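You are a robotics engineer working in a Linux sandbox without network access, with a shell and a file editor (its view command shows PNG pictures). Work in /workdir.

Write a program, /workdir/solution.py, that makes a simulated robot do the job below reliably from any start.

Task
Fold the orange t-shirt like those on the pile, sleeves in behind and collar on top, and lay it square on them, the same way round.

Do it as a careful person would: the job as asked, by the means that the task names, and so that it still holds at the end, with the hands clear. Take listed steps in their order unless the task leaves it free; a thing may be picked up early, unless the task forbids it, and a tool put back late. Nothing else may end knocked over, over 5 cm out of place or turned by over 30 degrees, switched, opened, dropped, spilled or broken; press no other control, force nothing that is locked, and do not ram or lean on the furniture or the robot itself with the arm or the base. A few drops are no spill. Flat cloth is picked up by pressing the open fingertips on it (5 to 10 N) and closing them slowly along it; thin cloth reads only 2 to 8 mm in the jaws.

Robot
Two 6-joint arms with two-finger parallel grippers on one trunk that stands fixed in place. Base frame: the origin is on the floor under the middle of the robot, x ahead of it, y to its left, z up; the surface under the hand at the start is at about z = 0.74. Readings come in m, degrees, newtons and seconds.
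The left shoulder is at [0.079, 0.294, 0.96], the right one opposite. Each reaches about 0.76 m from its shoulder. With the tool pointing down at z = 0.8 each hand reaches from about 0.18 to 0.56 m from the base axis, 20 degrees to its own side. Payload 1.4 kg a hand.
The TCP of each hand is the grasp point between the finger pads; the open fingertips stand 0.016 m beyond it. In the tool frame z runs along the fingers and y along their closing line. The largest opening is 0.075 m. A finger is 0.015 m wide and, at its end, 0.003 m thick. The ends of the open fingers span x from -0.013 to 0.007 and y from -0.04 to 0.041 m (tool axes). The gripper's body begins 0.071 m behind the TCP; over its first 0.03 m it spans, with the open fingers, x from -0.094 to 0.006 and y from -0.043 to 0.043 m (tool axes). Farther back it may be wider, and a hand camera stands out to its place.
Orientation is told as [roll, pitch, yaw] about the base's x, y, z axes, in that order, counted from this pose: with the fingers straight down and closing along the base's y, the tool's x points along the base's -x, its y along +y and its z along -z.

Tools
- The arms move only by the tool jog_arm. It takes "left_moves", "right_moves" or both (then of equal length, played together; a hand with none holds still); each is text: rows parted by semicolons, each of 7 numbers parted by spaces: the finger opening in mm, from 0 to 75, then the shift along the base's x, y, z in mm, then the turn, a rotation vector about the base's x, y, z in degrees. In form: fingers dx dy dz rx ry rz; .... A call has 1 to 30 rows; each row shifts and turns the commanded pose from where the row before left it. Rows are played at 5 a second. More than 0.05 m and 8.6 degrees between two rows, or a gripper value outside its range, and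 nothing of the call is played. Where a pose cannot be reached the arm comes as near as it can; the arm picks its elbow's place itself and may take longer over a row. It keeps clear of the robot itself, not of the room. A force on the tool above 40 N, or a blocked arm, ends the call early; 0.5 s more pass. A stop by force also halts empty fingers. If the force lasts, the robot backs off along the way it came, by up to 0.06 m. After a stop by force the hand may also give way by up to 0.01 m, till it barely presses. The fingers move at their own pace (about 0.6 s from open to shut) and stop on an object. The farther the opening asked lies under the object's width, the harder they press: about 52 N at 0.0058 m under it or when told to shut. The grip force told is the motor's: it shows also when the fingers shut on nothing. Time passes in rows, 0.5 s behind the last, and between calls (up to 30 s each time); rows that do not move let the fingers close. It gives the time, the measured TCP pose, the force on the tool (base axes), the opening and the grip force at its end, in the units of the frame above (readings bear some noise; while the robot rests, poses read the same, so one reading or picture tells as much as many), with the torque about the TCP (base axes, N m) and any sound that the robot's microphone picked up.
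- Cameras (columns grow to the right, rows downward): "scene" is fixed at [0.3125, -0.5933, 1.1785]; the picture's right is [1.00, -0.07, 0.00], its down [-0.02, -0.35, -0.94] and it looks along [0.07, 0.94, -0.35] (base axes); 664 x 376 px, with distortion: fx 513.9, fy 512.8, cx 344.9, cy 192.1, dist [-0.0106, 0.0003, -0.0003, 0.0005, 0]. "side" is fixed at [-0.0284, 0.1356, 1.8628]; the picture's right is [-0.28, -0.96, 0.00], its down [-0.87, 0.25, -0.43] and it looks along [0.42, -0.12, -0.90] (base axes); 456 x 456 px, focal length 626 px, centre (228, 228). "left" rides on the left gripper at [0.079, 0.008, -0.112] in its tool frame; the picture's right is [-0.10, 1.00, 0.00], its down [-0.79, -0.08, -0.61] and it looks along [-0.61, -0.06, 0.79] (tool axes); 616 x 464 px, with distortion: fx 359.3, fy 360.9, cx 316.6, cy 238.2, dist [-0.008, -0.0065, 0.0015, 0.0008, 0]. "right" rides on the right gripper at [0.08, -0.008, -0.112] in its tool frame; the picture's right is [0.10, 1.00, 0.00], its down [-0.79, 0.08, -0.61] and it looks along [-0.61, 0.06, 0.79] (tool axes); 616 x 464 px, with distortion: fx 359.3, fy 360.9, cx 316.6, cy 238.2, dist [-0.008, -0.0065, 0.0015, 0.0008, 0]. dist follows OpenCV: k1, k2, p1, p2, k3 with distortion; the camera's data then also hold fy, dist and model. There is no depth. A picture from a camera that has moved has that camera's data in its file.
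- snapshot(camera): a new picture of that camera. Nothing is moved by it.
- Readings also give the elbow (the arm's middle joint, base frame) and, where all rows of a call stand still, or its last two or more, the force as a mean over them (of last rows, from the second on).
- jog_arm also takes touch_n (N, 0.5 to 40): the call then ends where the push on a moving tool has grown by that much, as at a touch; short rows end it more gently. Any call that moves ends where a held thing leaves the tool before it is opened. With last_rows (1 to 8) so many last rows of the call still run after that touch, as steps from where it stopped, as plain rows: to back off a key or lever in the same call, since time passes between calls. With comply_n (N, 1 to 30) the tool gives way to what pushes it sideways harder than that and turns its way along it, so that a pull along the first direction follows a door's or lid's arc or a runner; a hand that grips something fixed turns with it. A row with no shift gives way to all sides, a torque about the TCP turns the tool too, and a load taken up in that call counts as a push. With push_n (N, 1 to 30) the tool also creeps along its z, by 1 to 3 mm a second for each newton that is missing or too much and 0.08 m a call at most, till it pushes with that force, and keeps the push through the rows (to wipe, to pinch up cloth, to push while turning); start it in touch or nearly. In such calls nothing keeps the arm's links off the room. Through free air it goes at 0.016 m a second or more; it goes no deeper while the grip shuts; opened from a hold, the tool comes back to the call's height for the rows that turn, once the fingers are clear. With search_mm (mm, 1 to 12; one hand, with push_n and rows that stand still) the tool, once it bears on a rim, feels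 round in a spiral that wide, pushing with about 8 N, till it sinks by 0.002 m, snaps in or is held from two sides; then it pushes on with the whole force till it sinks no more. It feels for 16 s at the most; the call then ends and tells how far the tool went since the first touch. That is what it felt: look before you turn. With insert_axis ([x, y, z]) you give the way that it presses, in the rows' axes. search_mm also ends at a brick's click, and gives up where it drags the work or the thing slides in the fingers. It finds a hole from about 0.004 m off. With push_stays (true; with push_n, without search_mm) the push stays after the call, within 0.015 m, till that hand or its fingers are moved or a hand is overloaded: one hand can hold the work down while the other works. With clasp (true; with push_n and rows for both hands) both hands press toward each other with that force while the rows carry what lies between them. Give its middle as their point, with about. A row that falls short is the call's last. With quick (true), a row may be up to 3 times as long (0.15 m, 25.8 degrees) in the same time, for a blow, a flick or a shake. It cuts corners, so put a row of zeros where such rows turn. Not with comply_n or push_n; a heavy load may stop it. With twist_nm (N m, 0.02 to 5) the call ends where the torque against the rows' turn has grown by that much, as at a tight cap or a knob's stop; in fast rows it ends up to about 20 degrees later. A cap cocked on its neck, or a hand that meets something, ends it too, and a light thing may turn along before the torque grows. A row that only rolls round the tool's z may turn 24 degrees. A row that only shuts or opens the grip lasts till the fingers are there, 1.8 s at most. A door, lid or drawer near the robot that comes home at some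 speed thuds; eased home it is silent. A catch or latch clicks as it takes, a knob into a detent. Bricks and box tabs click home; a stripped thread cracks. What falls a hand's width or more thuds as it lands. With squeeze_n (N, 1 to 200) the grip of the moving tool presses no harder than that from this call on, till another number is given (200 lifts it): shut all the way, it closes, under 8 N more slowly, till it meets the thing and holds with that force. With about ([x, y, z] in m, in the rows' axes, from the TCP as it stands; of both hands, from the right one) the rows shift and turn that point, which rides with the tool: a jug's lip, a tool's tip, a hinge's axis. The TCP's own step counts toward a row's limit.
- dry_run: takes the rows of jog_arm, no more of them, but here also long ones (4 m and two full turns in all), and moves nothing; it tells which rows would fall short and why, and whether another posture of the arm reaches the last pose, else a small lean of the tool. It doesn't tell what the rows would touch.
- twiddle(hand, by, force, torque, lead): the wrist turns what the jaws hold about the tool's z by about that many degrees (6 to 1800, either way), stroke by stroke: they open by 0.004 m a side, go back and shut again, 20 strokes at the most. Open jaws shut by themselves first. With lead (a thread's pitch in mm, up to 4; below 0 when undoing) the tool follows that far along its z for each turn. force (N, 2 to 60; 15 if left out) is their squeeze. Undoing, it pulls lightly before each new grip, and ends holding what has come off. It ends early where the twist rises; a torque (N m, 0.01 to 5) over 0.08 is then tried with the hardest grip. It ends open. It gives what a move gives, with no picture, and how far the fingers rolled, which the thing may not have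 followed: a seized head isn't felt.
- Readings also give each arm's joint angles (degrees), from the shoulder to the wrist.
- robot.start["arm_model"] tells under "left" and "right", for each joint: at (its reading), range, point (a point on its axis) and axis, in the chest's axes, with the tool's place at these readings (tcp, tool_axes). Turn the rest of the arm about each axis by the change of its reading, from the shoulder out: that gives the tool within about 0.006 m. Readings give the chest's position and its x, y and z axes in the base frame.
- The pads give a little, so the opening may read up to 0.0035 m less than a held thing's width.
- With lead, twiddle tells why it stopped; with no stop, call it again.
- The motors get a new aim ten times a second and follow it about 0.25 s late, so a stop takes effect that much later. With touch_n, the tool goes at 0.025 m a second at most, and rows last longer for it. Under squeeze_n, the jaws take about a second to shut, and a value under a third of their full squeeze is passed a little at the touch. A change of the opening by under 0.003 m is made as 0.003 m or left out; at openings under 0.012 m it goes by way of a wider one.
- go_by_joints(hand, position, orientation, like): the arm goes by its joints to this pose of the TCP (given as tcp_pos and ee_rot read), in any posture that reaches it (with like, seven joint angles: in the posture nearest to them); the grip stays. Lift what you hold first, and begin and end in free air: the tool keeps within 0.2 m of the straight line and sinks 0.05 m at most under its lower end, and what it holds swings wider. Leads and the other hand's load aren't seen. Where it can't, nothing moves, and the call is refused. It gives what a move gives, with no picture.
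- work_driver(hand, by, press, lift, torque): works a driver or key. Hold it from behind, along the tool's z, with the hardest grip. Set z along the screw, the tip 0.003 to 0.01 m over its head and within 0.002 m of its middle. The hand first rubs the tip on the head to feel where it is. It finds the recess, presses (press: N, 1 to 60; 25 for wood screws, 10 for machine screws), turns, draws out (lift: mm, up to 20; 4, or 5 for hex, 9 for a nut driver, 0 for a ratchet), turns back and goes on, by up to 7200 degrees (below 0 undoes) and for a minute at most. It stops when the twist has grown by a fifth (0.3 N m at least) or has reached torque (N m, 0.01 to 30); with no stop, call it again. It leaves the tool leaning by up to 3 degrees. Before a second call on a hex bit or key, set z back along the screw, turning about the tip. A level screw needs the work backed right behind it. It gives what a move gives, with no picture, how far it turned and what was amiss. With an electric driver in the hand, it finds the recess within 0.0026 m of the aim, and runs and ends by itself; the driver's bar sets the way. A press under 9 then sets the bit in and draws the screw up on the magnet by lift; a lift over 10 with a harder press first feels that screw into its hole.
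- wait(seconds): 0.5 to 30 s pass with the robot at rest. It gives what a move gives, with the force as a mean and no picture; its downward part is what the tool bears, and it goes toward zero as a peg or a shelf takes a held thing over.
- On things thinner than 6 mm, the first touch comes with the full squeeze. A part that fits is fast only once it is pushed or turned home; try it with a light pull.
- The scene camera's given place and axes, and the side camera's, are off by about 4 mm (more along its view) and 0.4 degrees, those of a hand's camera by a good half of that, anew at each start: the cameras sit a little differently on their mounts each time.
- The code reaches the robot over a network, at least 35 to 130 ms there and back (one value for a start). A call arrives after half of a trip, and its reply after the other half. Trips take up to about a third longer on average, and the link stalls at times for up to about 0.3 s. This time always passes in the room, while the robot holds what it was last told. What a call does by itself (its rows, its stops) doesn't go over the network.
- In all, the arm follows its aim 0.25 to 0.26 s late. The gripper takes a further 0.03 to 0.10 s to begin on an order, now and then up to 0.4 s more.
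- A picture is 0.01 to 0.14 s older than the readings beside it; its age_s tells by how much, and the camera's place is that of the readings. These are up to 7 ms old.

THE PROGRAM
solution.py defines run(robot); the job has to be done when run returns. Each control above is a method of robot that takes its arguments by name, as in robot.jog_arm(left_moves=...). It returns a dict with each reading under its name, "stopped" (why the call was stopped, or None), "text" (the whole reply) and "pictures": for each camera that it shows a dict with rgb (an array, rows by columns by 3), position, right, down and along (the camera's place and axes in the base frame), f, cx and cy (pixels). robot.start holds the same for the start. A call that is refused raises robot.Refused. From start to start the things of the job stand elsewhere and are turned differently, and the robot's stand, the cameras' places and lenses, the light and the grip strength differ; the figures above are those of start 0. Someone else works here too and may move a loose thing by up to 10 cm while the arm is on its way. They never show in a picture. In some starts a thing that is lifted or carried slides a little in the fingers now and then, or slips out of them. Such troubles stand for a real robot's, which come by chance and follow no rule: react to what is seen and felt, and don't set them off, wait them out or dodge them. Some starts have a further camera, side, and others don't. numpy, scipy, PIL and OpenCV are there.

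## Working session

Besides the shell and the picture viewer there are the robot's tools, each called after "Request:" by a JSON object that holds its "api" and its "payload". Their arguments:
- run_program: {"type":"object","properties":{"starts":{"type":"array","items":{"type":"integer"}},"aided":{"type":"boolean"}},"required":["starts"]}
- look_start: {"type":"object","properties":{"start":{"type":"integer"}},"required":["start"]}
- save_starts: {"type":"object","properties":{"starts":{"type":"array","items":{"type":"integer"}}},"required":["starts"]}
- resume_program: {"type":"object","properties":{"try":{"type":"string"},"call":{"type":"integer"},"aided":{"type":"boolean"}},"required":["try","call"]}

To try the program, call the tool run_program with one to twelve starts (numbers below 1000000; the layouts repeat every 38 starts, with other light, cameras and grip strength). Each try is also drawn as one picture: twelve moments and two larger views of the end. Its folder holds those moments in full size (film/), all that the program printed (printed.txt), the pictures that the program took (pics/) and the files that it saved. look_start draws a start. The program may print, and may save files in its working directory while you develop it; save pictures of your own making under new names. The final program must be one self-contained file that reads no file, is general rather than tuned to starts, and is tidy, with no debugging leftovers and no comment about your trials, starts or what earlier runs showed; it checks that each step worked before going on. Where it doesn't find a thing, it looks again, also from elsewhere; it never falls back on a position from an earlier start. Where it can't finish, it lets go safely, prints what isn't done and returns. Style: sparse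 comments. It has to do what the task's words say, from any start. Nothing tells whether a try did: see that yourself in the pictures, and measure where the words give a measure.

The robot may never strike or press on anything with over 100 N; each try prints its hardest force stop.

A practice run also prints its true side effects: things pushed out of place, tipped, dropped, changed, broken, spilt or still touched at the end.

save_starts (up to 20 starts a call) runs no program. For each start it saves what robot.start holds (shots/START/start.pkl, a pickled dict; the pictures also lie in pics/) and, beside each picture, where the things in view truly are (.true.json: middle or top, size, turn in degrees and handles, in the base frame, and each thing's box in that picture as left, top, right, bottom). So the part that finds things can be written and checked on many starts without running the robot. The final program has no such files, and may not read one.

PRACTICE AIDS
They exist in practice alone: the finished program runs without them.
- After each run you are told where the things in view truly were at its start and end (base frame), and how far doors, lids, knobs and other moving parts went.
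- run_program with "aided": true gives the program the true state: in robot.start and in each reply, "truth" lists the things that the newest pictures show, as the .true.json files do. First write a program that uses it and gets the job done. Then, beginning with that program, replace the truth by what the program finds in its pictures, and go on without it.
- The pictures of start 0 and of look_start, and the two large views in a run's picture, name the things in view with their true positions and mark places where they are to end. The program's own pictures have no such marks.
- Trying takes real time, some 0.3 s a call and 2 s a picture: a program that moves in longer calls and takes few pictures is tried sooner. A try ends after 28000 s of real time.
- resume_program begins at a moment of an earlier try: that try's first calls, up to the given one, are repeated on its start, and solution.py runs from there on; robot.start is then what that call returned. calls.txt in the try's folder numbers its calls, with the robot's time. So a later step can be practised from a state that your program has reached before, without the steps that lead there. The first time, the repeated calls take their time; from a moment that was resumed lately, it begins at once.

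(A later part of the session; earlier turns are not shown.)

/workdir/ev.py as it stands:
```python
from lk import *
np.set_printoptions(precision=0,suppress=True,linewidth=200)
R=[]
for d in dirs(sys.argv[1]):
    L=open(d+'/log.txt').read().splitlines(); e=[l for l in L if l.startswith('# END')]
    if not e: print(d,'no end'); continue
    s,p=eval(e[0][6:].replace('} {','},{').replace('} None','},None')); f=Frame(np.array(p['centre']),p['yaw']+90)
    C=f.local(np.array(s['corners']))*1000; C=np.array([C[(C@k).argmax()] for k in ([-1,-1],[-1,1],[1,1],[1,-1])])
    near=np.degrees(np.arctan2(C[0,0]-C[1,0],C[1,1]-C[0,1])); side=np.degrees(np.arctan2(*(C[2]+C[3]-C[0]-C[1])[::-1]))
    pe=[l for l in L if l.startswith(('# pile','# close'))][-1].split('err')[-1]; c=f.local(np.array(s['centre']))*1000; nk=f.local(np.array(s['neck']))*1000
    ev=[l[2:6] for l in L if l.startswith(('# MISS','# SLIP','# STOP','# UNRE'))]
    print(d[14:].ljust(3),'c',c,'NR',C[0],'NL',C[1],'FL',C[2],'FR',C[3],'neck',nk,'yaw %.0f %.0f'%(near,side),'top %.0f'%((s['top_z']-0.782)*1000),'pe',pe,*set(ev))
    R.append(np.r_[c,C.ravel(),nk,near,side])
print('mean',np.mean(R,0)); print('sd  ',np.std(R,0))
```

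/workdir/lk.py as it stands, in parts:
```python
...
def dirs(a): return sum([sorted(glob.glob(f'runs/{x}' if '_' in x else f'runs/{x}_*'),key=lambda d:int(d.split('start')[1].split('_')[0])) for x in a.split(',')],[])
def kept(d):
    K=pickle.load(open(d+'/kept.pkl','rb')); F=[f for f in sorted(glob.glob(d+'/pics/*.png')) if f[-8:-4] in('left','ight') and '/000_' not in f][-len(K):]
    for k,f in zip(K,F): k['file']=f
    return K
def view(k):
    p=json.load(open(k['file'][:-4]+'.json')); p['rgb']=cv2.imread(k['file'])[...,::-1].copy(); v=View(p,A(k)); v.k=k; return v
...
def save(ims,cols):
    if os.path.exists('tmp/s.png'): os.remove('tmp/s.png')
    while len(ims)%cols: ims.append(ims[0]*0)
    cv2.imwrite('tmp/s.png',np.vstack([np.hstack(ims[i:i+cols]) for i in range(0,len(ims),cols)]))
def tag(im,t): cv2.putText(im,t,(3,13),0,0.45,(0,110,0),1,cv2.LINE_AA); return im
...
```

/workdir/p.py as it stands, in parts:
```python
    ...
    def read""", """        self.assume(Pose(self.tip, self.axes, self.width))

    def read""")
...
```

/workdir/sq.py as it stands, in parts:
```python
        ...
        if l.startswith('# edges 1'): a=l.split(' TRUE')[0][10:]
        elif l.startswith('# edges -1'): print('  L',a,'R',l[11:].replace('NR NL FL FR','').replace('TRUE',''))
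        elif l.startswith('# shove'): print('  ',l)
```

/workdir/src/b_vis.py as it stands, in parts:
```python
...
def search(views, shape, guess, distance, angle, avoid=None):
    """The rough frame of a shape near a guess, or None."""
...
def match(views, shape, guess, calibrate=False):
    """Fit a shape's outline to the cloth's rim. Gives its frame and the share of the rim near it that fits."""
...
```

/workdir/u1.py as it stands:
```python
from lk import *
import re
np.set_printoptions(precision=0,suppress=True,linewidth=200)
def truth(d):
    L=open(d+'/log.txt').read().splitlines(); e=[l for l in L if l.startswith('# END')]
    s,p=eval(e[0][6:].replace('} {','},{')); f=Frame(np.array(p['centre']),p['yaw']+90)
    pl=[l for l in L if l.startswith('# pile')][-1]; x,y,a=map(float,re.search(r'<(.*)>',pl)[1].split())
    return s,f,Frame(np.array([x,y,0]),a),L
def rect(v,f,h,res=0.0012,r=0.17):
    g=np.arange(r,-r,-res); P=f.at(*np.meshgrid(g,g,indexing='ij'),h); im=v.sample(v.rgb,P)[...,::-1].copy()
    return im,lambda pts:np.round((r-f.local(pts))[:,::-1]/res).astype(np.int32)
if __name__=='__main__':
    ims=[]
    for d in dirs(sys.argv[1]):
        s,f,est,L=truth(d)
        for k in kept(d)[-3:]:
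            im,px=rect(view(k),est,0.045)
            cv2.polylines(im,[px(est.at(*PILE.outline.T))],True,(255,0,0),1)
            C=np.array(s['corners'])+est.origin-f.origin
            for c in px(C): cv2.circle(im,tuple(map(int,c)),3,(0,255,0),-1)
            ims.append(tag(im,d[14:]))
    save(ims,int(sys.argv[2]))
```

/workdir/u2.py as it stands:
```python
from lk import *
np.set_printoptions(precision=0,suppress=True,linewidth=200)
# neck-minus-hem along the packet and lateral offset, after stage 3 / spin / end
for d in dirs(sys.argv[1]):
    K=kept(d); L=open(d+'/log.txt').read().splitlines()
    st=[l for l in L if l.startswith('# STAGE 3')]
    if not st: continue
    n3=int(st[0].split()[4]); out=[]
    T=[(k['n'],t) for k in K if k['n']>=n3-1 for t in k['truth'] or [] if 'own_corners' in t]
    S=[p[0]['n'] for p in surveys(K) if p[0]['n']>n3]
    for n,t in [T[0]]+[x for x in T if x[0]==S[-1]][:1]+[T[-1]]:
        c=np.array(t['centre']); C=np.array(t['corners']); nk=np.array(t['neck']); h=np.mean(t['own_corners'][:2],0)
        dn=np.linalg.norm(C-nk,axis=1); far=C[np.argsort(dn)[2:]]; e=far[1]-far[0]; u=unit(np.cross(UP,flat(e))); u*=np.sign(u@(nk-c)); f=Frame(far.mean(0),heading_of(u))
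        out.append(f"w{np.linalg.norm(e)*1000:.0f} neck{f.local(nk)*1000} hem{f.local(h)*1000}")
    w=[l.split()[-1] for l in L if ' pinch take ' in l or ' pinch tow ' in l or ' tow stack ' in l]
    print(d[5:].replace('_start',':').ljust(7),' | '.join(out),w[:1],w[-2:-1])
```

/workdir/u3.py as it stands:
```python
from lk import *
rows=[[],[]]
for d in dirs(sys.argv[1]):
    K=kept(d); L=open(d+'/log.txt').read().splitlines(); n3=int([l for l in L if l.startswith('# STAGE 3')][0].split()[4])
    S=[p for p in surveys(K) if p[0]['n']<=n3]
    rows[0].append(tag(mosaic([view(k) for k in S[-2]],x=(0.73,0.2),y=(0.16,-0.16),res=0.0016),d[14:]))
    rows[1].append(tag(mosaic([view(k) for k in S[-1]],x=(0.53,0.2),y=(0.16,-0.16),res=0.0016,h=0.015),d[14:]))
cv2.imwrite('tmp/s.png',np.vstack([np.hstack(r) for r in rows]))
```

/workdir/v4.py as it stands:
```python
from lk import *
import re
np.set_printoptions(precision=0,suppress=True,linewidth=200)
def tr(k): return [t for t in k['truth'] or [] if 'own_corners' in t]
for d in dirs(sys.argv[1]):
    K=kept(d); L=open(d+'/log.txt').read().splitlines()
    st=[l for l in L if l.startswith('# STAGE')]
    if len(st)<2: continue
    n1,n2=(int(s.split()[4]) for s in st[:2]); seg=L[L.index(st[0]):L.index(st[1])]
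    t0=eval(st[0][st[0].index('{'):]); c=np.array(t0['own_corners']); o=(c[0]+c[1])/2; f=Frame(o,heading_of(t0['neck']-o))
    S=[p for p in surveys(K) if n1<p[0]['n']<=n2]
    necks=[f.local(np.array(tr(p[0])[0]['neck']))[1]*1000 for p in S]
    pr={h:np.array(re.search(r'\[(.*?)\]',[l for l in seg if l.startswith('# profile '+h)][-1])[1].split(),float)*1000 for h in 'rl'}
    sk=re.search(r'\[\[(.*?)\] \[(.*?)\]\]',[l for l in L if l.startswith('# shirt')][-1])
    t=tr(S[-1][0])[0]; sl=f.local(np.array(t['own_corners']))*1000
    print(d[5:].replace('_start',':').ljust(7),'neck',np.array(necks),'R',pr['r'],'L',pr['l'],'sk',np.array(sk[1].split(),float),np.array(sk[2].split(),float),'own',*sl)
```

```bash
cd /workdir && cat > v5.py <<'E'
from lk import *
import re
for d in dirs(sys.argv[1]):
    L=[l[2:] for l in open(d+'/log.txt').read().splitlines() if l.startswith('#')]
    st=[l for l in L if l.startswith('strip')]; w=lambda l:re.search(r'\[(.*?)\]',l)[1]
    E=[l for l in L if l.startswith('edges')]; pk=[l for l in L if l.startswith('packet')]
    print(d[14:].ljust(3),'strip',w(st[-2]),'fold',w(st[-1]),'|',pk[-1][7:],*[l[:5] for l in L if l.startswith(('MISS','SLIP','STOP','SHORT','AIM'))])
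    for i,(a,b) in enumerate(zip(E[::2],E[1::2])):
        if len(sys.argv)>2 or i==0: print('     L',w(a),'R',w(b),b[b.index('TRUE')+5:b.index(' pile')].replace('NR NL FL FR',''),len(E)//2-1)
E
python3 ev.py 046; python3 v5.py 046; python3 v4.py 046 | cut -c1-100; python3 u2.py 046 | cut -c1-130
```

```text
4   c [8. 5.] NR [-92. -83.] NL [-73.  98.] FL [135.  68.] FR [ 105. -110.] neck [108.   8.] yaw -6 -8 top 43 pe  [ 9.1 -7.1  1.8] SLIP
16  c [-8. -1.] NR [-101.  -94.] NL [-109.   78.] FL [87. 96.] FR [102. -77.] neck [100.   8.] yaw 3 5 top 39 pe  [4.1 5.8 2.5]
17  c [ 2. -4.] NR [ -92. -106.] NL [-85.  86.] FL [113.  87.] FR [115. -93.] neck [108.  -4.] yaw -2 2 top 42 pe  [ 0.  -4.5  0.3] STOP MISS SLIP
19  c [-2.  5.] NR [-88. -90.] NL [-88.  89.] FL [117.  95.] FR [  86. -112.] neck [ 97. -15.] yaw 0 -2 top 51 pe  [ 5.2 -5.7  0.3]
21  c [-8. -0.] NR [-93. -90.] NL [-115.   64.] FL [ 86. 101.] FR [109. -77.] neck [99. -5.] yaw 8 7 top 38 pe  [ 3.6 -6.4  0.4] STOP
25  c [10.  1.] NR [-87. -87.] NL [-97.  86.] FL [104.  98.] FR [125. -84.] neck [116.   6.] yaw 3 2 top 36 pe  [ 0.1 -9.7  0.7]
26  c [-0. -3.] NR [-87. -90.] NL [-97.  79.] FL [106.  86.] FR [113. -90.] neck [102.   2.] yaw 4 1 top 34 pe  [  1.3 -11.3  -0.1]
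28  c [-10.   7.] NR [-104.  -82.] NL [-101.  103.] FL [ 98. 104.] FR [ 92. -95.] neck [98.  2.] yaw -1 -2 top 34 pe  [ 0.7 -2.4 -0.7] STOP MISS
29  c [ 9. -0.] NR [-84. -90.] NL [-99.  78.] FL [104.  94.] FR [131. -83.] neck [120.  -6.] yaw 5 3 top 33 pe  [ 1.4 -6.8  0.7] STOP MISS
31  c [1. 2.] NR [-89. -88.] NL [-88.  89.] FL [95. 99.] FR [109. -86.] neck [104.  -2.] yaw -0 2 top 46 pe  [  4.  -10.9  -0.2] STOP SLIP
32  c [ 6. -3.] NR [-88. -97.] NL [-91.  92.] FL [108.  95.] FR [  94. -114.] neck [111. -19.] yaw 1 -2 top 38 pe  [5.8 3.9 0.1] STOP SLIP
36  c [2. 1.] NR [-91. -97.] NL [-97.  86.] FL [103.  98.] FR [ 107. -103.] neck [109.  -1.] yaw 2 1 top 44 pe  [  0.5 -13.4   0.6] STOP MISS
mean [  1.   1. -91. -91. -95.  86. 105.  93. 107. -94. 106.  -2.   1.   1.]
sd   [ 7.  3.  6.  6. 11. 10. 13.  9. 12. 13.  7.  8.  3.  4.]
4   strip 0.431 0.173 fold 0.223 0.210 | <0.379 -0.042 112.0> 0.202 0.218 err [ 9.9 -1.3 -2.1] SLIP
     L 0.119 0.142 R 0.093 0.093 c [6 23]  [[-88 -74] [-81 108] [128 92] [111 -86]] 1
16  strip 0.429 0.169 fold 0.216 0.185 | <0.350 -0.063 114.0> 0.215 0.189 err [6.5 2.8 1.9]
     L 0.090 0.092 R 0.099 0.087 c [-8 0]  [[-101 -93] [-109 77] [87 96] [102 -76]] 0
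17  strip 0.432 0.181 fold 0.210 0.206 | <0.371 -0.061 95.0> 0.209 0.205 err [-3.4  0.4  7.1] MISS STOP  SLIP STOP  AIM [
     L 0.108 0.133 R 0.100 0.092 c [-9 12]  [[-101 -91] [-93 103] [102 104] [106 -75]] 3
19  strip 0.431 0.181 fold 0.206 0.194 | <0.374 -0.041 95.5> 0.220 0.197 err [13.2  2.   5.5]
     L 0.110 0.131 R 0.091 0.093 c [-2 15]  [[-89 -82] [-97 94] [116 96] [114 -68]] 2
21  strip 0.425 0.161 fold 0.209 0.174 | <0.370 -0.057 77.5> 0.210 0.177 err [2.2 3.1 6.3] STOP  AIM [
     L 0.094 0.103 R 0.097 0.090 c [-8 2]  [[-91 -89] [-118 64] [85 103] [112 -66]] 2
25  strip 0.432 0.170 fold 0.219 0.196 | <0.376 -0.062 72.0> 0.219 0.196 err [ 3.6  3.8 -0.5]
     L 0.099 0.115 R 0.100 0.098 c [9 5]  [[-85 -87] [-98 84] [92 110] [127 -73]] 1
26  strip 0.429 0.177 fold 0.208 0.194 | <0.381 -0.055 87.0> 0.219 0.189 err [12.2  2.3  5.4]
     L 0.095 0.096 R 0.110 0.102 c [-1 -9]  [[-83 -101] [-102 69] [103 80] [114 -89]] 1
28  strip 0.432 0.187 fold 0.212 0.202 | <0.368 -0.061 103.0> 0.213 0.204 err [1.3 4.7 3.1] MISS STOP  AIM [
     L 0.107 0.118 R 0.097 0.092 c [-9 11]  [[-101 -83] [-102 101] [97 103] [91 -85]] 2
29  strip 0.432 0.167 fold 0.220 0.189 | <0.385 -0.058 93.5> 0.228 0.188 err [ 7.1  4.  10.4] MISS STOP  AIM [
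     L 0.092 0.099 R 0.107 0.100 c [8 -4]  [[-81 -96] [-103 71] [101 91] [133 -82]] 1
31  strip 0.424 0.162 fold 0.212 0.173 | <0.386 -0.069 89.0> 0.199 0.187 err [5.4 2.9 8.3] STOP  SLIP
     L 0.095 0.107 R 0.101 0.095 c [0 2]  [[-86 -87] [-88 88] [95 99] [109 -84]] 1
32  strip 0.431 0.179 fold 0.210 0.202 | <0.356 -0.056 101.5> 0.209 0.197 err [-8.3  5.2 14.8] STOP  SLIP STOP  AIM [
     L 0.092 0.097 R 0.108 0.112 c [4 -5]  [[-92 -94] [-92 88] [105 94] [93 -115]] 1
36  strip 0.435 0.184 fold 0.215 0.203 | <0.383 -0.064 87.5> 0.210 0.210 err [ 2.7 -1.5  4.8] MISS STOP  AIM [
     L 0.111 0.133 R 0.095 0.093 c [2 14]  [[-82 -90] [-102 90] [97 114] [112 -80]] 1
046:4   neck [ -5.  -8.  -8.  -4. -36.] R [91. 98. 92. 90. 91.] L [89. 84. 84. 74. 73.] sk [1. 1. 5.
046:16  neck [-13. -14. -14. -12. -11.] R [93. 82. 69. 80. 89.] L [ 93.  97.  98.  97. 100.] sk [-4.
046:17  neck [-5. -5. -5. -2. -1. -2.] R [97. 99. 98. 93. 96.] L [90. 90. 92. 92. 93.] sk [-2.  0. -
046:19  neck [-6. -7. -7. -1. -1.] R [ 89.  91.  96.  91. 101.] L [89. 91. 94. 95. 99.] sk [ 3.  0. 
046:21  neck [ -7. -11. -11.  -5.  -1.] R [ 88.  95.  88.  91. 100.] L [86. 83. 84. 83. 86.] sk [1. 
046:25  neck [-1. -4. -4. -1.  1.] R [86. 85. 84. 83. 85.] L [91. 91. 92. 93. 94.] sk [ 2.  2. -0.] 
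046:26  neck [-4. -9. -9. -6. -5.] R [ 83.  95.  92.  94. 101.] L [92. 89. 88. 91. 96.] sk [ 4. -2. 
046:28  neck [-4. -4. -4.  2.  4.] R [ 86.  91.  94.  93. 100.] L [ 90.  95.  98.  97. 102.] sk [-0.
046:29  neck [-4.  3.  3. 12. 12.] R [94. 96. 92. 88. 92.] L [71. 75. 78. 83. 83.] sk [ 3. -2. -4.] 
046:31  neck [ -1.  -6. -10. -10.  -7.  -5.] R [ 79.  83.  86.  91. 103.] L [91. 89. 90. 85. 85.] sk
046:32  neck [-5. -6. -6. -6. -5. -2.] R [88. 92. 92. 94. 98.] L [ 99. 101. 100.  95.  95.] sk [-3. 
046:36  neck [-6. -8. -8. -4. -1.] R [ 89.  91.  89.  92. 102.] L [97. 96. 99. 96. 99.] sk [ 3. -1. 
046:4   w190 neck[192.  25.] hem[180. -10.] | w188 neck[193.  22.] hem[181. -12.] | w183 neck[190.  21.] hem[187. -13.] ['0.0043']
046:16  w178 neck[198.   7.] hem[183.   6.] | w178 neck[202.   4.] hem[187.   5.] | w172 neck[206.   6.] hem[191.  13.] ['0.0056']
046:17  w188 neck[199.  10.] hem[185.  -1.] | w194 neck[191.   6.] hem[183.   3.] | w192 neck[196.  13.] hem[191.  13.] ['0.0037']
046:19  w188 neck[191.   4.] hem[185.  -4.] | w186 neck[189.  -3.] hem[186.  -5.] | w178 neck[185. -15.] hem[193.  -3.] ['0.0034']
046:21  w166 neck[200. -12.] hem[185.   9.] | w167 neck[201. -16.] hem[186.   7.] | w155 neck[202. -20.] hem[194.  12.] ['0.0048']
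046:25  w186 neck[209.  -2.] hem[177.  -7.] | w184 neck[209.  -5.] hem[178.  -9.] | w173 neck[208.  -5.] hem[187.  -1.] ['0.0053']
046:26  w175 neck[196. -11.] hem[183. -13.] | w175 neck[192. -16.] hem[186. -13.] | w170 neck[194.  -5.] hem[188.  -8.] ['0.0068']
046:28  w195 neck[199.  -4.] hem[186.  -7.] | w193 neck[201.  -6.] hem[187.  -8.] | w185 neck[201.  -6.] hem[192.   2.] ['0.0052']
046:29  w177 neck[210. -24.] hem[173.   9.] | w175 neck[214. -24.] hem[174.   9.] | w169 neck[211. -19.] hem[178.  16.] ['0.0045']
046:31  w176 neck[196.  -7.] hem[188.   5.] | w175 neck[195.  -9.] hem[190.   2.] | w177 neck[192.  -2.] hem[190.  12.] ['0.0049']
046:32  w196 neck[199. -14.] hem[180.   0.] | w194 neck[194. -27.] hem[182.  -2.] | w190 neck[200. -19.] hem[188.   0.] ['0.005'] 
046:36  w190 neck[206.   4.] hem[180.  -5.] | w188 neck[205.   3.] hem[182.  -6.] | w183 neck[203.  -2.] hem[184. -10.] ['0.003'] 
```

```bash
cd /workdir && for s in 4 17 21 28 29 31 32 36; do echo == $s; grep -B2 -A1 -E '^# (STOP|SLIP|MISS)' runs/046_start$s/log.txt | grep -v -E '^--|AIM' | sed 's/hand out of reach, approached as far as the arm can//' | cut -c1-150; done; python3 u1.py 046 6 >/dev/null; python3 - <<'E'
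import cv2,numpy as np
im=cv2.imread('/workdir/tmp/s.png'); h=im.shape[0]//6; w=im.shape[1]//6
T=[im[r*h:(r+1)*h,c*w:(c+1)*w] for r in range(6) for c in (0,3)]
cv2.imwrite('/workdir/tmp/s.png',np.vstack([np.hstack(T[i:i+4]) for i in (0,4,8)]))
E
```

```text
== 4
33 40.5 pinch fold_hem r [0.248 -0.134 0.740] err [-3 -1  2] [5 9 2] F [-1 -1  4] w 0.0014
34 43.6 carry fold_hem r [0.247 -0.030 0.758] err [1 2 2] [-20   8  -2] F [-3 -6  1] w 0.0011
# SLIP
35 45.0 let_go carry r [0.247 -0.030 0.758] err [0 1 3] [-21   8  -2] F [-3 -5  2] w 0.0243
== 17
43 51.9 go pinch r [0.247 -0.151 0.733] err [ 5 -1  8] [5 7 5] F [1 0 8] w 0.0282
45 54.2 pinch fold_hem r [0.246 -0.137 0.732] err [ 1 -3 10] [5 8 4] F [-1 -4  9] w 0.0
# MISS
46 56.6 pinch fold_hem r [0.247 -0.151 0.760] err [ 1  6 -7] [6 8 4] F [ 3  3 -3] w 0.028
88 113.1 pinch fold_hem l [0.226 0.129 0.740] err [-5  1  3] [-5  9  4] F [-1  2  5] w 0.0013
89 115.3 carry fold_hem l [0.237 0.020 0.758] err [-7 69 24] [3 8 5] F [0 0 0] w 0.0
# STOP [] stopped in row 5 (left hand): the held thing left the tool; the commanded pose is now the measured one
# SLIP
90 116.8 let_go carry l [0.230 0.089 0.782] err [0 0 0] [3 8 5] F [ 0 -1  1] w 0.024
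152 205.9 bring_over fold_half r [0.249 -0.081 0.850] err [-15  -4 -90] [ -4 -24  98] F [ 3  1 -2] w 0.0238
152 205.9 bring_over fold_half l [0.215 0.060 0.850] err [ -2   1 -88] [  5 -26 -89] F [ 2 -1  0] w 0.024
# STOP ["left row 5 (row 5: the arm would meet the robot's body; short by 0.009 m and 0.0 degrees)"] None
== 21
108 159.0 bring_over fold_half r [0.247 -0.072 0.850] err [-16   4 -76] [ -5 -26  92] F [ 3  3 -1] w 0.0238
108 159.0 bring_over fold_half l [0.226 0.064 0.850] err [-14   0 -82] [  6 -26 -94] F [ 3 -2 -2] w 0.0242
# STOP ["left row 6 (row 6: the arm would meet the robot's body; short by 0.005 m and 0.0 degrees)"] None
== 28
56 83.2 go pinch l [0.246 0.144 0.733] err [4 1 8] [-5  7  0] F [0 1 6] w 0.0289
58 85.5 pinch fold_hem l [0.246 0.130 0.732] err [ 0  3 10] [-5  8  0] F [-1  2  9] w 0.0004
# MISS
59 91.3 pinch fold_hem l [0.246 0.144 0.760] err [-1 -6 -7] [-6  8  1] F [ 3 -2 -2] w 0.0285
113 170.1 bring_over fold_half r [0.255 -0.068 0.850] err [-17   5 -75] [ -5 -26  95] F [2 2 0] w 0.0241
113 170.1 bring_over fold_half l [0.225 0.070 0.850] err [-16   1 -86] [  4 -25 -91] F [ 3 -2 -2] w 0.0237
# STOP ["left row 6 (row 6: the arm would meet the robot's body; short by 0.01 m and 0.0 degrees)"] None
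== 29
58 86.9 go pinch l [0.249 0.151 0.733] err [ 2 -3  9] [-5  8  1] F [0 0 6] w 0.0283
60 89.3 pinch fold_hem l [0.249 0.137 0.732] err [-1  4 10] [-5  8  1] F [-1  4 10] w 0.0006
# MISS
61 90.5 pinch fold_hem l [0.249 0.151 0.760] err [ 3 -7 -5] [-6  8  1] F [ 1 -2 -1] w 0.0286
109 166.8 bring_over fold_half r [0.249 -0.081 0.850] err [-13  -3 -88] [ -4 -25  96] F [2 2 0] w 0.0244
109 166.8 bring_over fold_half l [0.217 0.036 0.850] err [ -5  -1 -85] [  5 -26 -89] F [ 2 -1  0] w 0.0238
# STOP ["left row 5 (row 5: the arm would meet the robot's body; short by 0.006 m and 0.0 degrees)"] None
== 31
32 42.8 pinch fold_hem r [0.254 -0.138 0.740] err [-4 -2  3] [5 8 1] F [-1 -2  2] w 0.0019
33 45.2 carry fold_hem r [0.251 -0.028 0.758] err [  1 -70  25] [-4  8 -1] F [0 0 0] w 0.0
# STOP [] stopped in row 5 (right hand): the held thing left the tool; the commanded pose is now the measured one
# SLIP
34 46.6 let_go carry r [0.251 -0.098 0.783] err [0 0 0] [-4  8 -1] F [ 1  0 -1] w 0.024
== 32
60 86.8 pinch fold_hem l [0.238 0.122 0.740] err [-3  3  3] [-5  8  0] F [-3  3  3] w 0.0011
61 88.9 carry fold_hem l [0.241 0.019 0.758] err [ 0 73 15] [2 8 1] F [0 1 0] w 0.0009
# STOP [] stopped in row 4 (left hand): the held thing left the tool; the commanded pose is now the measured one
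# SLIP
62 90.3 let_go carry l [0.241 0.092 0.773] err [0 0 0] [2 8 1] F [-1  0  1] w 0.0238
121 177.2 bring_over fold_half r [0.249 -0.072 0.850] err [-13   6 -79] [ -6 -26  94] F [ 4  2 -1] w 0.0238
121 177.2 bring_over fold_half l [0.220 0.071 0.850] err [-10   2 -86] [  5 -25 -92] F [ 3 -2 -2] w 0.0241
# STOP ["left row 6 (row 6: the arm would meet the robot's body; short by 0.012 m and 0.0 degrees)"] None
== 36
28 37.4 go pinch r [0.257 -0.160 0.733] err [ 6 -1  7] [5 7 4] F [ 0 -1  6] w 0.028
30 39.7 pinch fold_hem r [0.257 -0.146 0.732] err [ 1 -2  8] [5 8 4] F [-1 -2  8] w 0.0
# MISS
31 41.0 pinch fold_hem r [0.257 -0.160 0.760] err [ 1  9 -8] [6 8 3] F [ 3  2 -2] w 0.028
117 170.7 bring_over fold_half r [0.248 -0.087 0.850] err [-14   4 -77] [ -6 -27  96] F [ 3  2 -1] w 0.0236
117 170.7 bring_over fold_half l [0.224 0.056 0.850] err [-13   3 -89] [  5 -25 -89] F [ 4 -2 -3] w 0.0239
# STOP ["left row 6 (row 6: the arm would meet the robot's body; short by 0.012 m and 0.0 degrees)"] None
```

View /workdir/tmp/s.png

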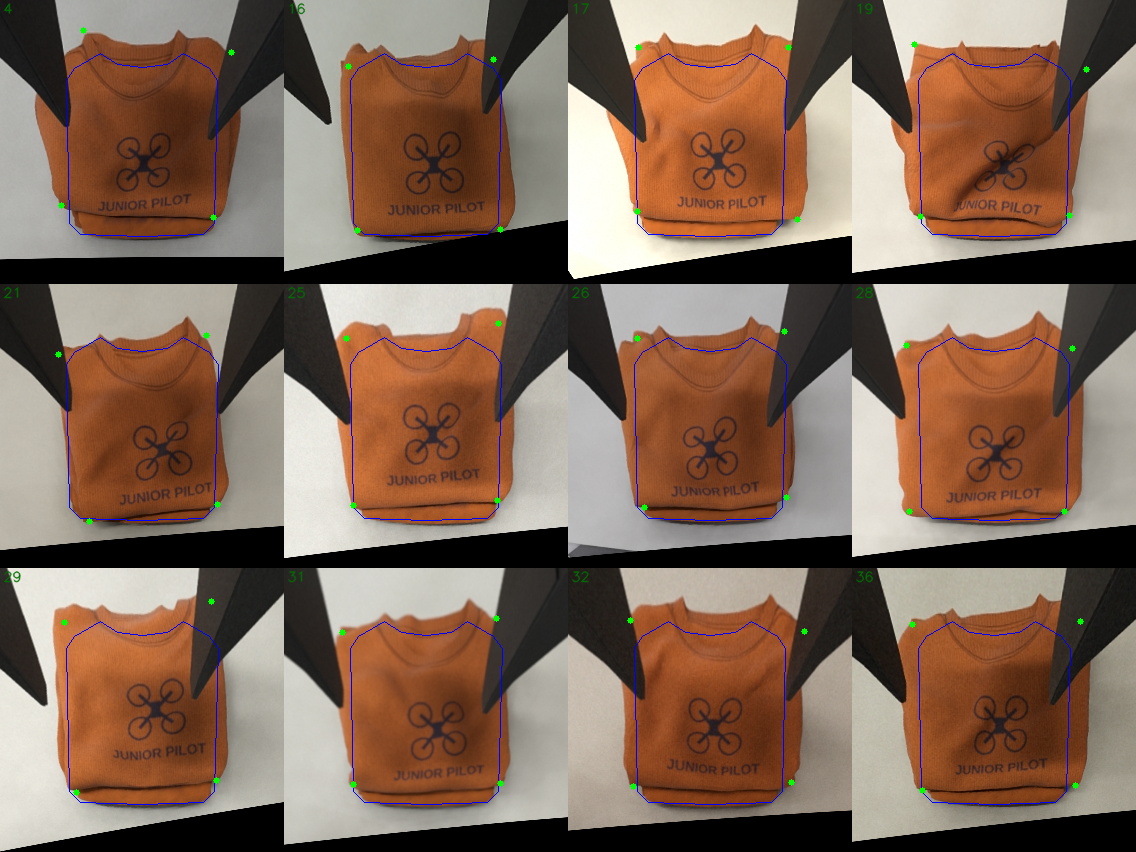

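```bash
cd /workdir && cat > v6.py <<'E'
from lk import *
import re
np.set_printoptions(precision=1,suppress=True,linewidth=200)
X=[]
for d in dirs(sys.argv[1]):
    K=kept(d); L=open(d+'/log.txt').read().splitlines(); done=set()
    for i,l in enumerate(L):
        m=re.match(r'(\d+) [\d.]+ go pinch (.) \[(.*?)\] err \[(.*?)\] \[(.*?)\] F \[(.*?)\]',l)
        if not m or ' fold_hem ' not in L[i+1] or m[2] in done: continue
        done.add(m[2]); a,e,r,F=(np.array(m[k].split(),float) for k in (3,4,5,6)); s=1 if m[2]=='l' else -1
        k=[k for k in K if k['n']==int(m[1])+1][0]; t=[t for t in k['truth'] or [] if 'own_corners' in t]
        if not t: continue
        c=np.array(t[0]['own_corners'][:2]); c=c[(c[:,1]*s).argmax()]; p=a*1000+e-c*1000
        m2=re.search(r'err \[(.*?)\].*F \[(.*?)\] w (.*)',L[i+1]); e2=np.array(m2[1].split(),float)
        bad=any(x.startswith(('# MISS','# SLIP')) for x in L[i+1:i+6])
        X.append((float(m2[3])*1000,bad,s,p[0],p[1]*s,F[2],e[1]*s,e2[1]*s,k['skew'][0],k['skew'][1]*s,k['skew'][2]*s,r[0]*s,a[0]*1000,a[1]*s*1000,d[5:].replace('_start',':')))
print('w bad s du dv Fz ey ey2 sk0 sk1 sk2 roll x y')
X.sort()
for x in X[:22]: print(*[f'{v:5.1f}' for v in x[:-1]],x[-1])
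A=np.array([x[:-1] for x in X],float); print(len(A),'mean',A.mean(0)); print('sd',A.std(0)); print('corr',np.corrcoef(A.T)[0].round(2)*100); print(np.percentile(A[:,0],[10,25,50,75,90]))
for r in sys.argv[1].split(','): m=np.array([x[-1].startswith(r) for x in X]); print(r,m.sum(),A[m].mean(0))
E
python3 v6.py 032,033,038,039,044,045,046
```

```text
w bad s du dv Fz ey ey2 sk0 sk1 sk2 roll x y
  0.0   1.0  -1.0  16.0 -16.0   6.0   1.0   2.0   3.1   0.7   0.8  -5.0 257.0 160.0 046:36
  0.0   1.0  -1.0  16.0  -8.0   8.0   1.0   3.0  -1.6  -0.2   1.7  -5.0 247.0 151.0 046:17
  0.4   1.0   1.0  16.0 -14.0   6.0   1.0   3.0   2.4   0.3   3.2  -5.0 246.0 144.0 046:28
  0.5   1.0  -1.0  16.0  -8.0   9.0   1.0   3.0  -1.5   0.0   1.6  -5.0 241.0 142.0 045:17
  0.6   1.0   1.0  23.0  -9.0   6.0  -3.0   4.0  -2.9   1.5   3.4  -5.0 249.0 151.0 046:29
  1.1   1.0  -1.0  18.0 -16.0   4.0  -0.0   1.0   5.6   0.8  -0.5  -5.0 249.0 149.0 045:31
  1.3   1.0   1.0  15.0 -21.0   7.0   0.0   3.0   2.9  -0.8  -2.4  -5.0 233.0 135.0 046:32
  1.4   1.0  -1.0  17.0 -15.0   6.0   4.0   3.0   1.3  -0.9  -5.5  -4.0 248.0 144.0 046:4
  1.4   1.0   1.0  19.0 -18.0  10.0   3.0   3.0   2.9  -0.4   1.3  -5.0 224.0 140.0 046:17
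  1.7   0.0   1.0  17.0 -16.0   9.0   2.0   2.0   2.3   1.2   0.1  -5.0 228.0 124.0 044:36
  1.7   1.0   1.0 -11.0  -2.0  16.0  34.0  54.0  -5.4   1.0   1.0  -2.0 299.0  83.0 044:21
  1.7   1.0   1.0  16.0 -18.0   7.0   1.0   4.0   1.5   0.4   4.2  -5.0 248.0 163.0 033:35
  1.8   0.0  -1.0  16.0 -17.0   4.0   2.0   4.0   4.4   2.0  -1.2  -5.0 247.0 155.0 045:26
  1.8   0.0  -1.0  19.0   1.0   9.0   1.0   4.0  -5.8   2.0   0.3  -5.0 253.0 165.0 045:30
  1.9   0.0  -1.0  14.0 -10.0   6.0  -0.0   4.0   0.8  -1.7   0.0  -5.0 248.0 158.0 044:21
  1.9   0.0  -1.0  14.0  -4.0  18.0  13.0  14.0   0.4   0.3   0.5  -3.0 247.0 141.0 044:17
  1.9   0.0  -1.0  15.0  -4.0  10.0   1.0   3.0  -2.5   1.3  -2.8  -5.0 244.0 159.0 046:32
  1.9   0.0   1.0  13.0 -15.0   6.0   2.0   4.0   3.7   0.7  -1.1  -5.0 238.0 166.0 038:9
  2.0   0.0  -1.0  15.0 -10.0   8.0   1.0   4.0   1.0   2.3  -0.2  -5.0 247.0 145.0 033:11
  2.0   0.0  -1.0  16.0 -12.0   6.0   1.0   2.0   0.7   2.5   0.2  -5.0 245.0 143.0 038:11
  2.0   0.0  -1.0  17.0 -14.0   3.0   1.0   3.0   1.2   1.0  -1.5  -5.0 263.0 162.0 033:3
  2.0   0.0  -1.0  17.0 -14.0   4.0   2.0   2.0   0.7   1.2  -0.1  -5.0 259.0 160.0 039:3
149 mean [  2.6   0.1  -0.   16.9 -12.    7.2   0.9   3.5  -0.    0.7   0.7  -4.9 246.  149.1]
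sd [ 0.7  0.3  1.   3.2  5.3  2.2  3.3  4.4  2.8  1.3  2.4  0.4 12.7 22.4]
corr [100. -63.   9.  18.  -5.  -1. -16. -10. -23.  -2.   8.  -3.   6.   1.]
[1.9 2.3 2.7 3.1 3.4]
032 14 [  3.    0.   -0.1  16.9 -11.4   6.8   0.9   3.4  -0.4   1.1   1.   -4.9 244.9 151. ]
033 24 [  2.7   0.    0.   17.2 -11.9   7.    0.4   2.8  -0.4   0.9   0.1  -5.  243.3 149.8]
038 24 [  2.7   0.    0.   16.8 -11.5   6.8   0.6   2.9  -0.4   0.9   0.7  -4.8 244.8 150.2]
039 19 [  2.8   0.   -0.1  17.9 -12.1   6.7   0.2   2.9  -0.2   0.8   0.5  -4.8 253.3 149.2]
044 22 [  2.7   0.    0.   15.9 -12.3   8.5   2.8   6.    0.1   0.2   1.2  -4.7 247.5 145.5]
045 22 [  2.5   0.1  -0.1  17.  -12.4   6.9   0.6   3.    0.1   0.6   0.7  -4.9 244.1 150. ]
046 24 [  2.1   0.3   0.   16.8 -12.6   7.2   0.7   3.2   0.6   0.7   0.9  -5.  245.2 148.6]
```

```bash
cd /workdir && cat > v1.py <<'E'
from lk import *
ims=[]
for d,ns in (('046_start36',(29,33,39)),('046_start17',(44,48)),('046_start28',(57,61)),('046_start29',(59,63)),('046_start31',(30,)),('046_start32',(58,)),('046_start25',(0,))):
    K=kept('runs/'+d)
    for n in ns:
        k=min([k for k in K if k['tip'][2]<0.81],key=lambda k:abs(k['n']-n-0.1)+(0 if n else 1000*(k['tip'][2]>0.75))); im=view(k).rgb[60:330,150:500,::-1].copy(); ims.append(tag(im,f"{d} #{k['n']}"))
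save(ims,4)
E
python3 v1.py; grep -h -E 'pinch fold_hem|go pinch . \[0.2' runs/04[56]_start{36,28,29}/log.txt | grep -v -E 'travel|0.740\]|0.75.\]' | cut -c1-110
```

```text
28 37.4 go pinch r [0.257 -0.160 0.733] err [ 6 -1  7] [5 7 4] F [ 0 -1  6] w 0.028
30 39.7 pinch fold_hem r [0.257 -0.146 0.732] err [ 1 -2  8] [5 8 4] F [-1 -2  8] w 0.0
31 41.0 pinch fold_hem r [0.257 -0.160 0.760] err [ 1  9 -8] [6 8 3] F [ 3  2 -2] w 0.028
37 47.3 go pinch r [0.261 -0.163 0.732] err [1 3 9] [2 8 3] F [-2  1  6] w 0.0311
39 49.8 pinch fold_hem r [0.260 -0.148 0.732] err [-1 -3  9] [2 8 4] F [-2 -4  7] w 0.0022
69 96.7 go pinch l [0.226 0.126 0.733] err [4 0 7] [-5  7  2] F [2 0 8] w 0.0286
71 99.1 pinch fold_hem l [0.227 0.112 0.732] err [0 2 9] [-6  8  2] F [-1  4 10] w 0.002
26 35.4 go pinch r [0.251 -0.147 0.733] err [ 4 -3  9] [4 7 1] F [1 0 8] w 0.0289
28 37.7 pinch fold_hem r [0.251 -0.133 0.732] err [ 0 -3 10] [5 8 2] F [-2 -3  9] w 0.0041
56 83.6 go pinch l [0.246 0.146 0.733] err [5 1 8] [-5  7  0] F [1 2 7] w 0.0289
58 85.9 pinch fold_hem l [0.246 0.132 0.732] err [ 0  2 10] [-6  8  0] F [0 3 8] w 0.0022
26 35.5 go pinch r [0.252 -0.151 0.733] err [ 5 -2  9] [5 7 2] F [ 2 -1  8] w 0.0292
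28 37.8 pinch fold_hem r [0.252 -0.137 0.732] err [ 1 -4 10] [5 8 2] F [-2 -3 10] w 0.0041
56 83.2 go pinch l [0.246 0.144 0.733] err [4 1 8] [-5  7  0] F [0 1 6] w 0.0289
58 85.5 pinch fold_hem l [0.246 0.130 0.732] err [ 0  3 10] [-5  8  0] F [-1  2  9] w 0.0004
59 91.3 pinch fold_hem l [0.246 0.144 0.760] err [-1 -6 -7] [-6  8  1] F [ 3 -2 -2] w 0.0285
63 95.8 go pinch l [0.248 0.141 0.732] err [ 3 -3 10] [-2  8  0] F [0 0 8] w 0.0314
65 98.3 pinch fold_hem l [0.248 0.126 0.732] err [ 0  5 11] [-1  8  0] F [-1  4 10] w 0.0037
26 37.2 go pinch r [0.250 -0.152 0.733] err [ 5 -2  7] [5 7 2] F [ 1 -1  5] w 0.0291
28 39.5 pinch fold_hem r [0.249 -0.138 0.732] err [-1 -4  8] [5 8 2] F [-2 -4  7] w 0.0022
56 85.4 go pinch l [0.241 0.150 0.733] err [ 2 -3  8] [-5  8  4] F [-1  0  7] w 0.0277
58 87.8 pinch fold_hem l [0.242 0.136 0.732] err [-1  3  9] [-5  8  4] F [ 0  4 11] w 0.0025
26 37.1 go pinch r [0.249 -0.151 0.733] err [ 5 -1  7] [5 7 2] F [ 0 -1  6] w 0.0288
28 39.5 pinch fold_hem r [0.249 -0.137 0.732] err [ 0 -4  8] [5 8 2] F [-2 -4  8] w 0.0025
58 86.9 go pinch l [0.249 0.151 0.733] err [ 2 -3  9] [-5  8  1] F [0 0 6] w 0.0283
60 89.3 pinch fold_hem l [0.249 0.137 0.732] err [-1  4 10] [-5  8  1] F [-1  4 10] w 0.0006
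61 90.5 pinch fold_hem l [0.249 0.151 0.760] err [ 3 -7 -5] [-6  8  1] F [ 1 -2 -1] w 0.0286
65 95.1 go pinch l [0.252 0.147 0.732] err [ 3 -2  9] [-2  8  1] F [1 2 6] w 0.0316
67 97.7 pinch fold_hem l [0.253 0.131 0.732] err [2 3 9] [-1  8  2] F [-1  4  8] w 0.0034
```

View /workdir/tmp/s.png

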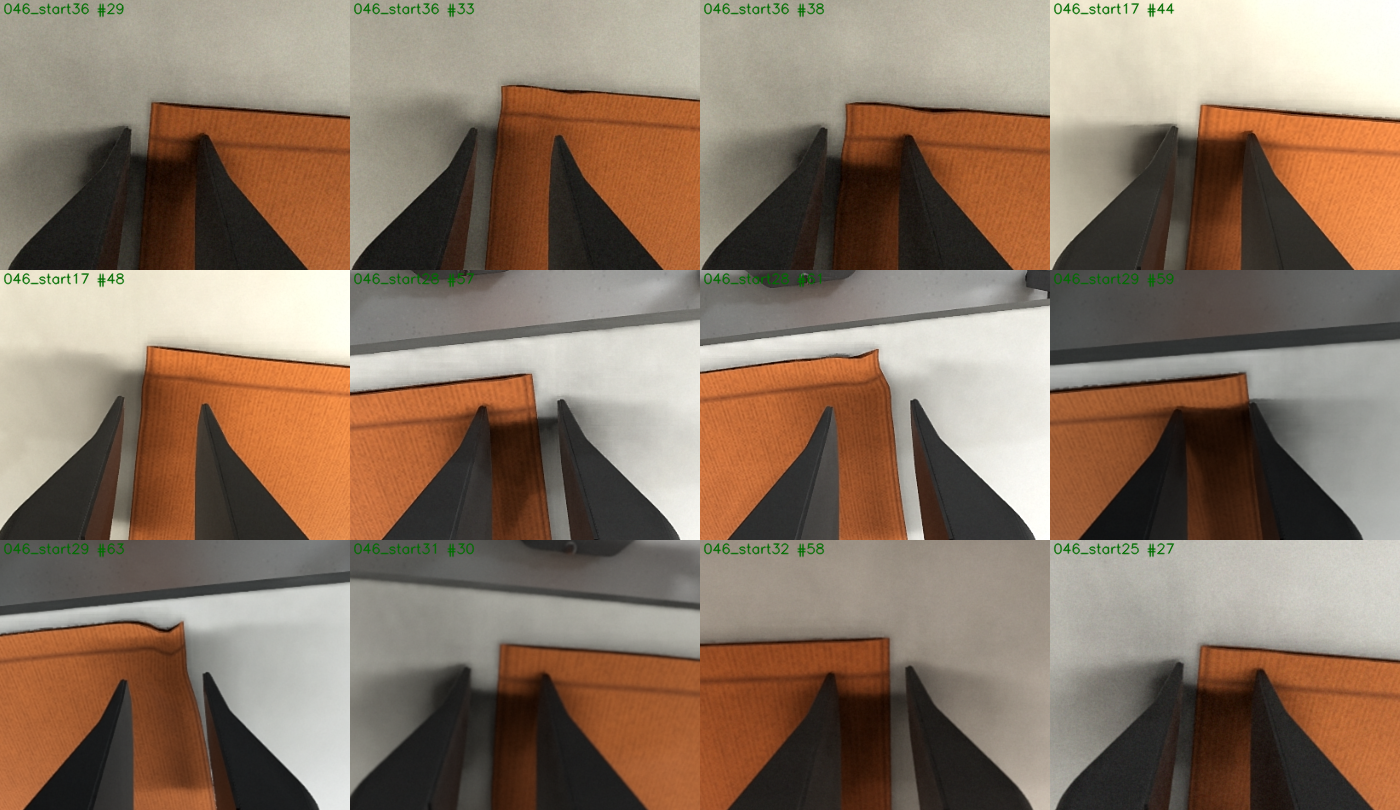

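```bash
cd /workdir && python3 u3.py 046_start17,046_start19,046_start36,046_start4,046_start28,046_start32,046_start21; grep -h '^# held' runs/046_start{17,19,36,4,28,32,21}/log.txt
```

```text
# held <0.220 -0.011 4.2> [[0.404 -0.067] [0.427 0.067]]
# held <0.231 0.014 0.3> [[0.410 -0.070] [0.420 0.070]]
# held <0.224 -0.016 3.3> [[0.414 -0.068] [0.430 0.068]]
# held <0.225 -0.001 -3.9> [[0.417 -0.062] [0.428 0.062]]
# held <0.228 0.001 1.7> [[0.409 -0.066] [0.434 0.066]]
# held <0.223 -0.001 0.6> [[0.406 -0.068] [0.434 0.068]]
# held <0.224 -0.004 -0.7> [[0.406 -0.063] [0.429 0.063]]
```

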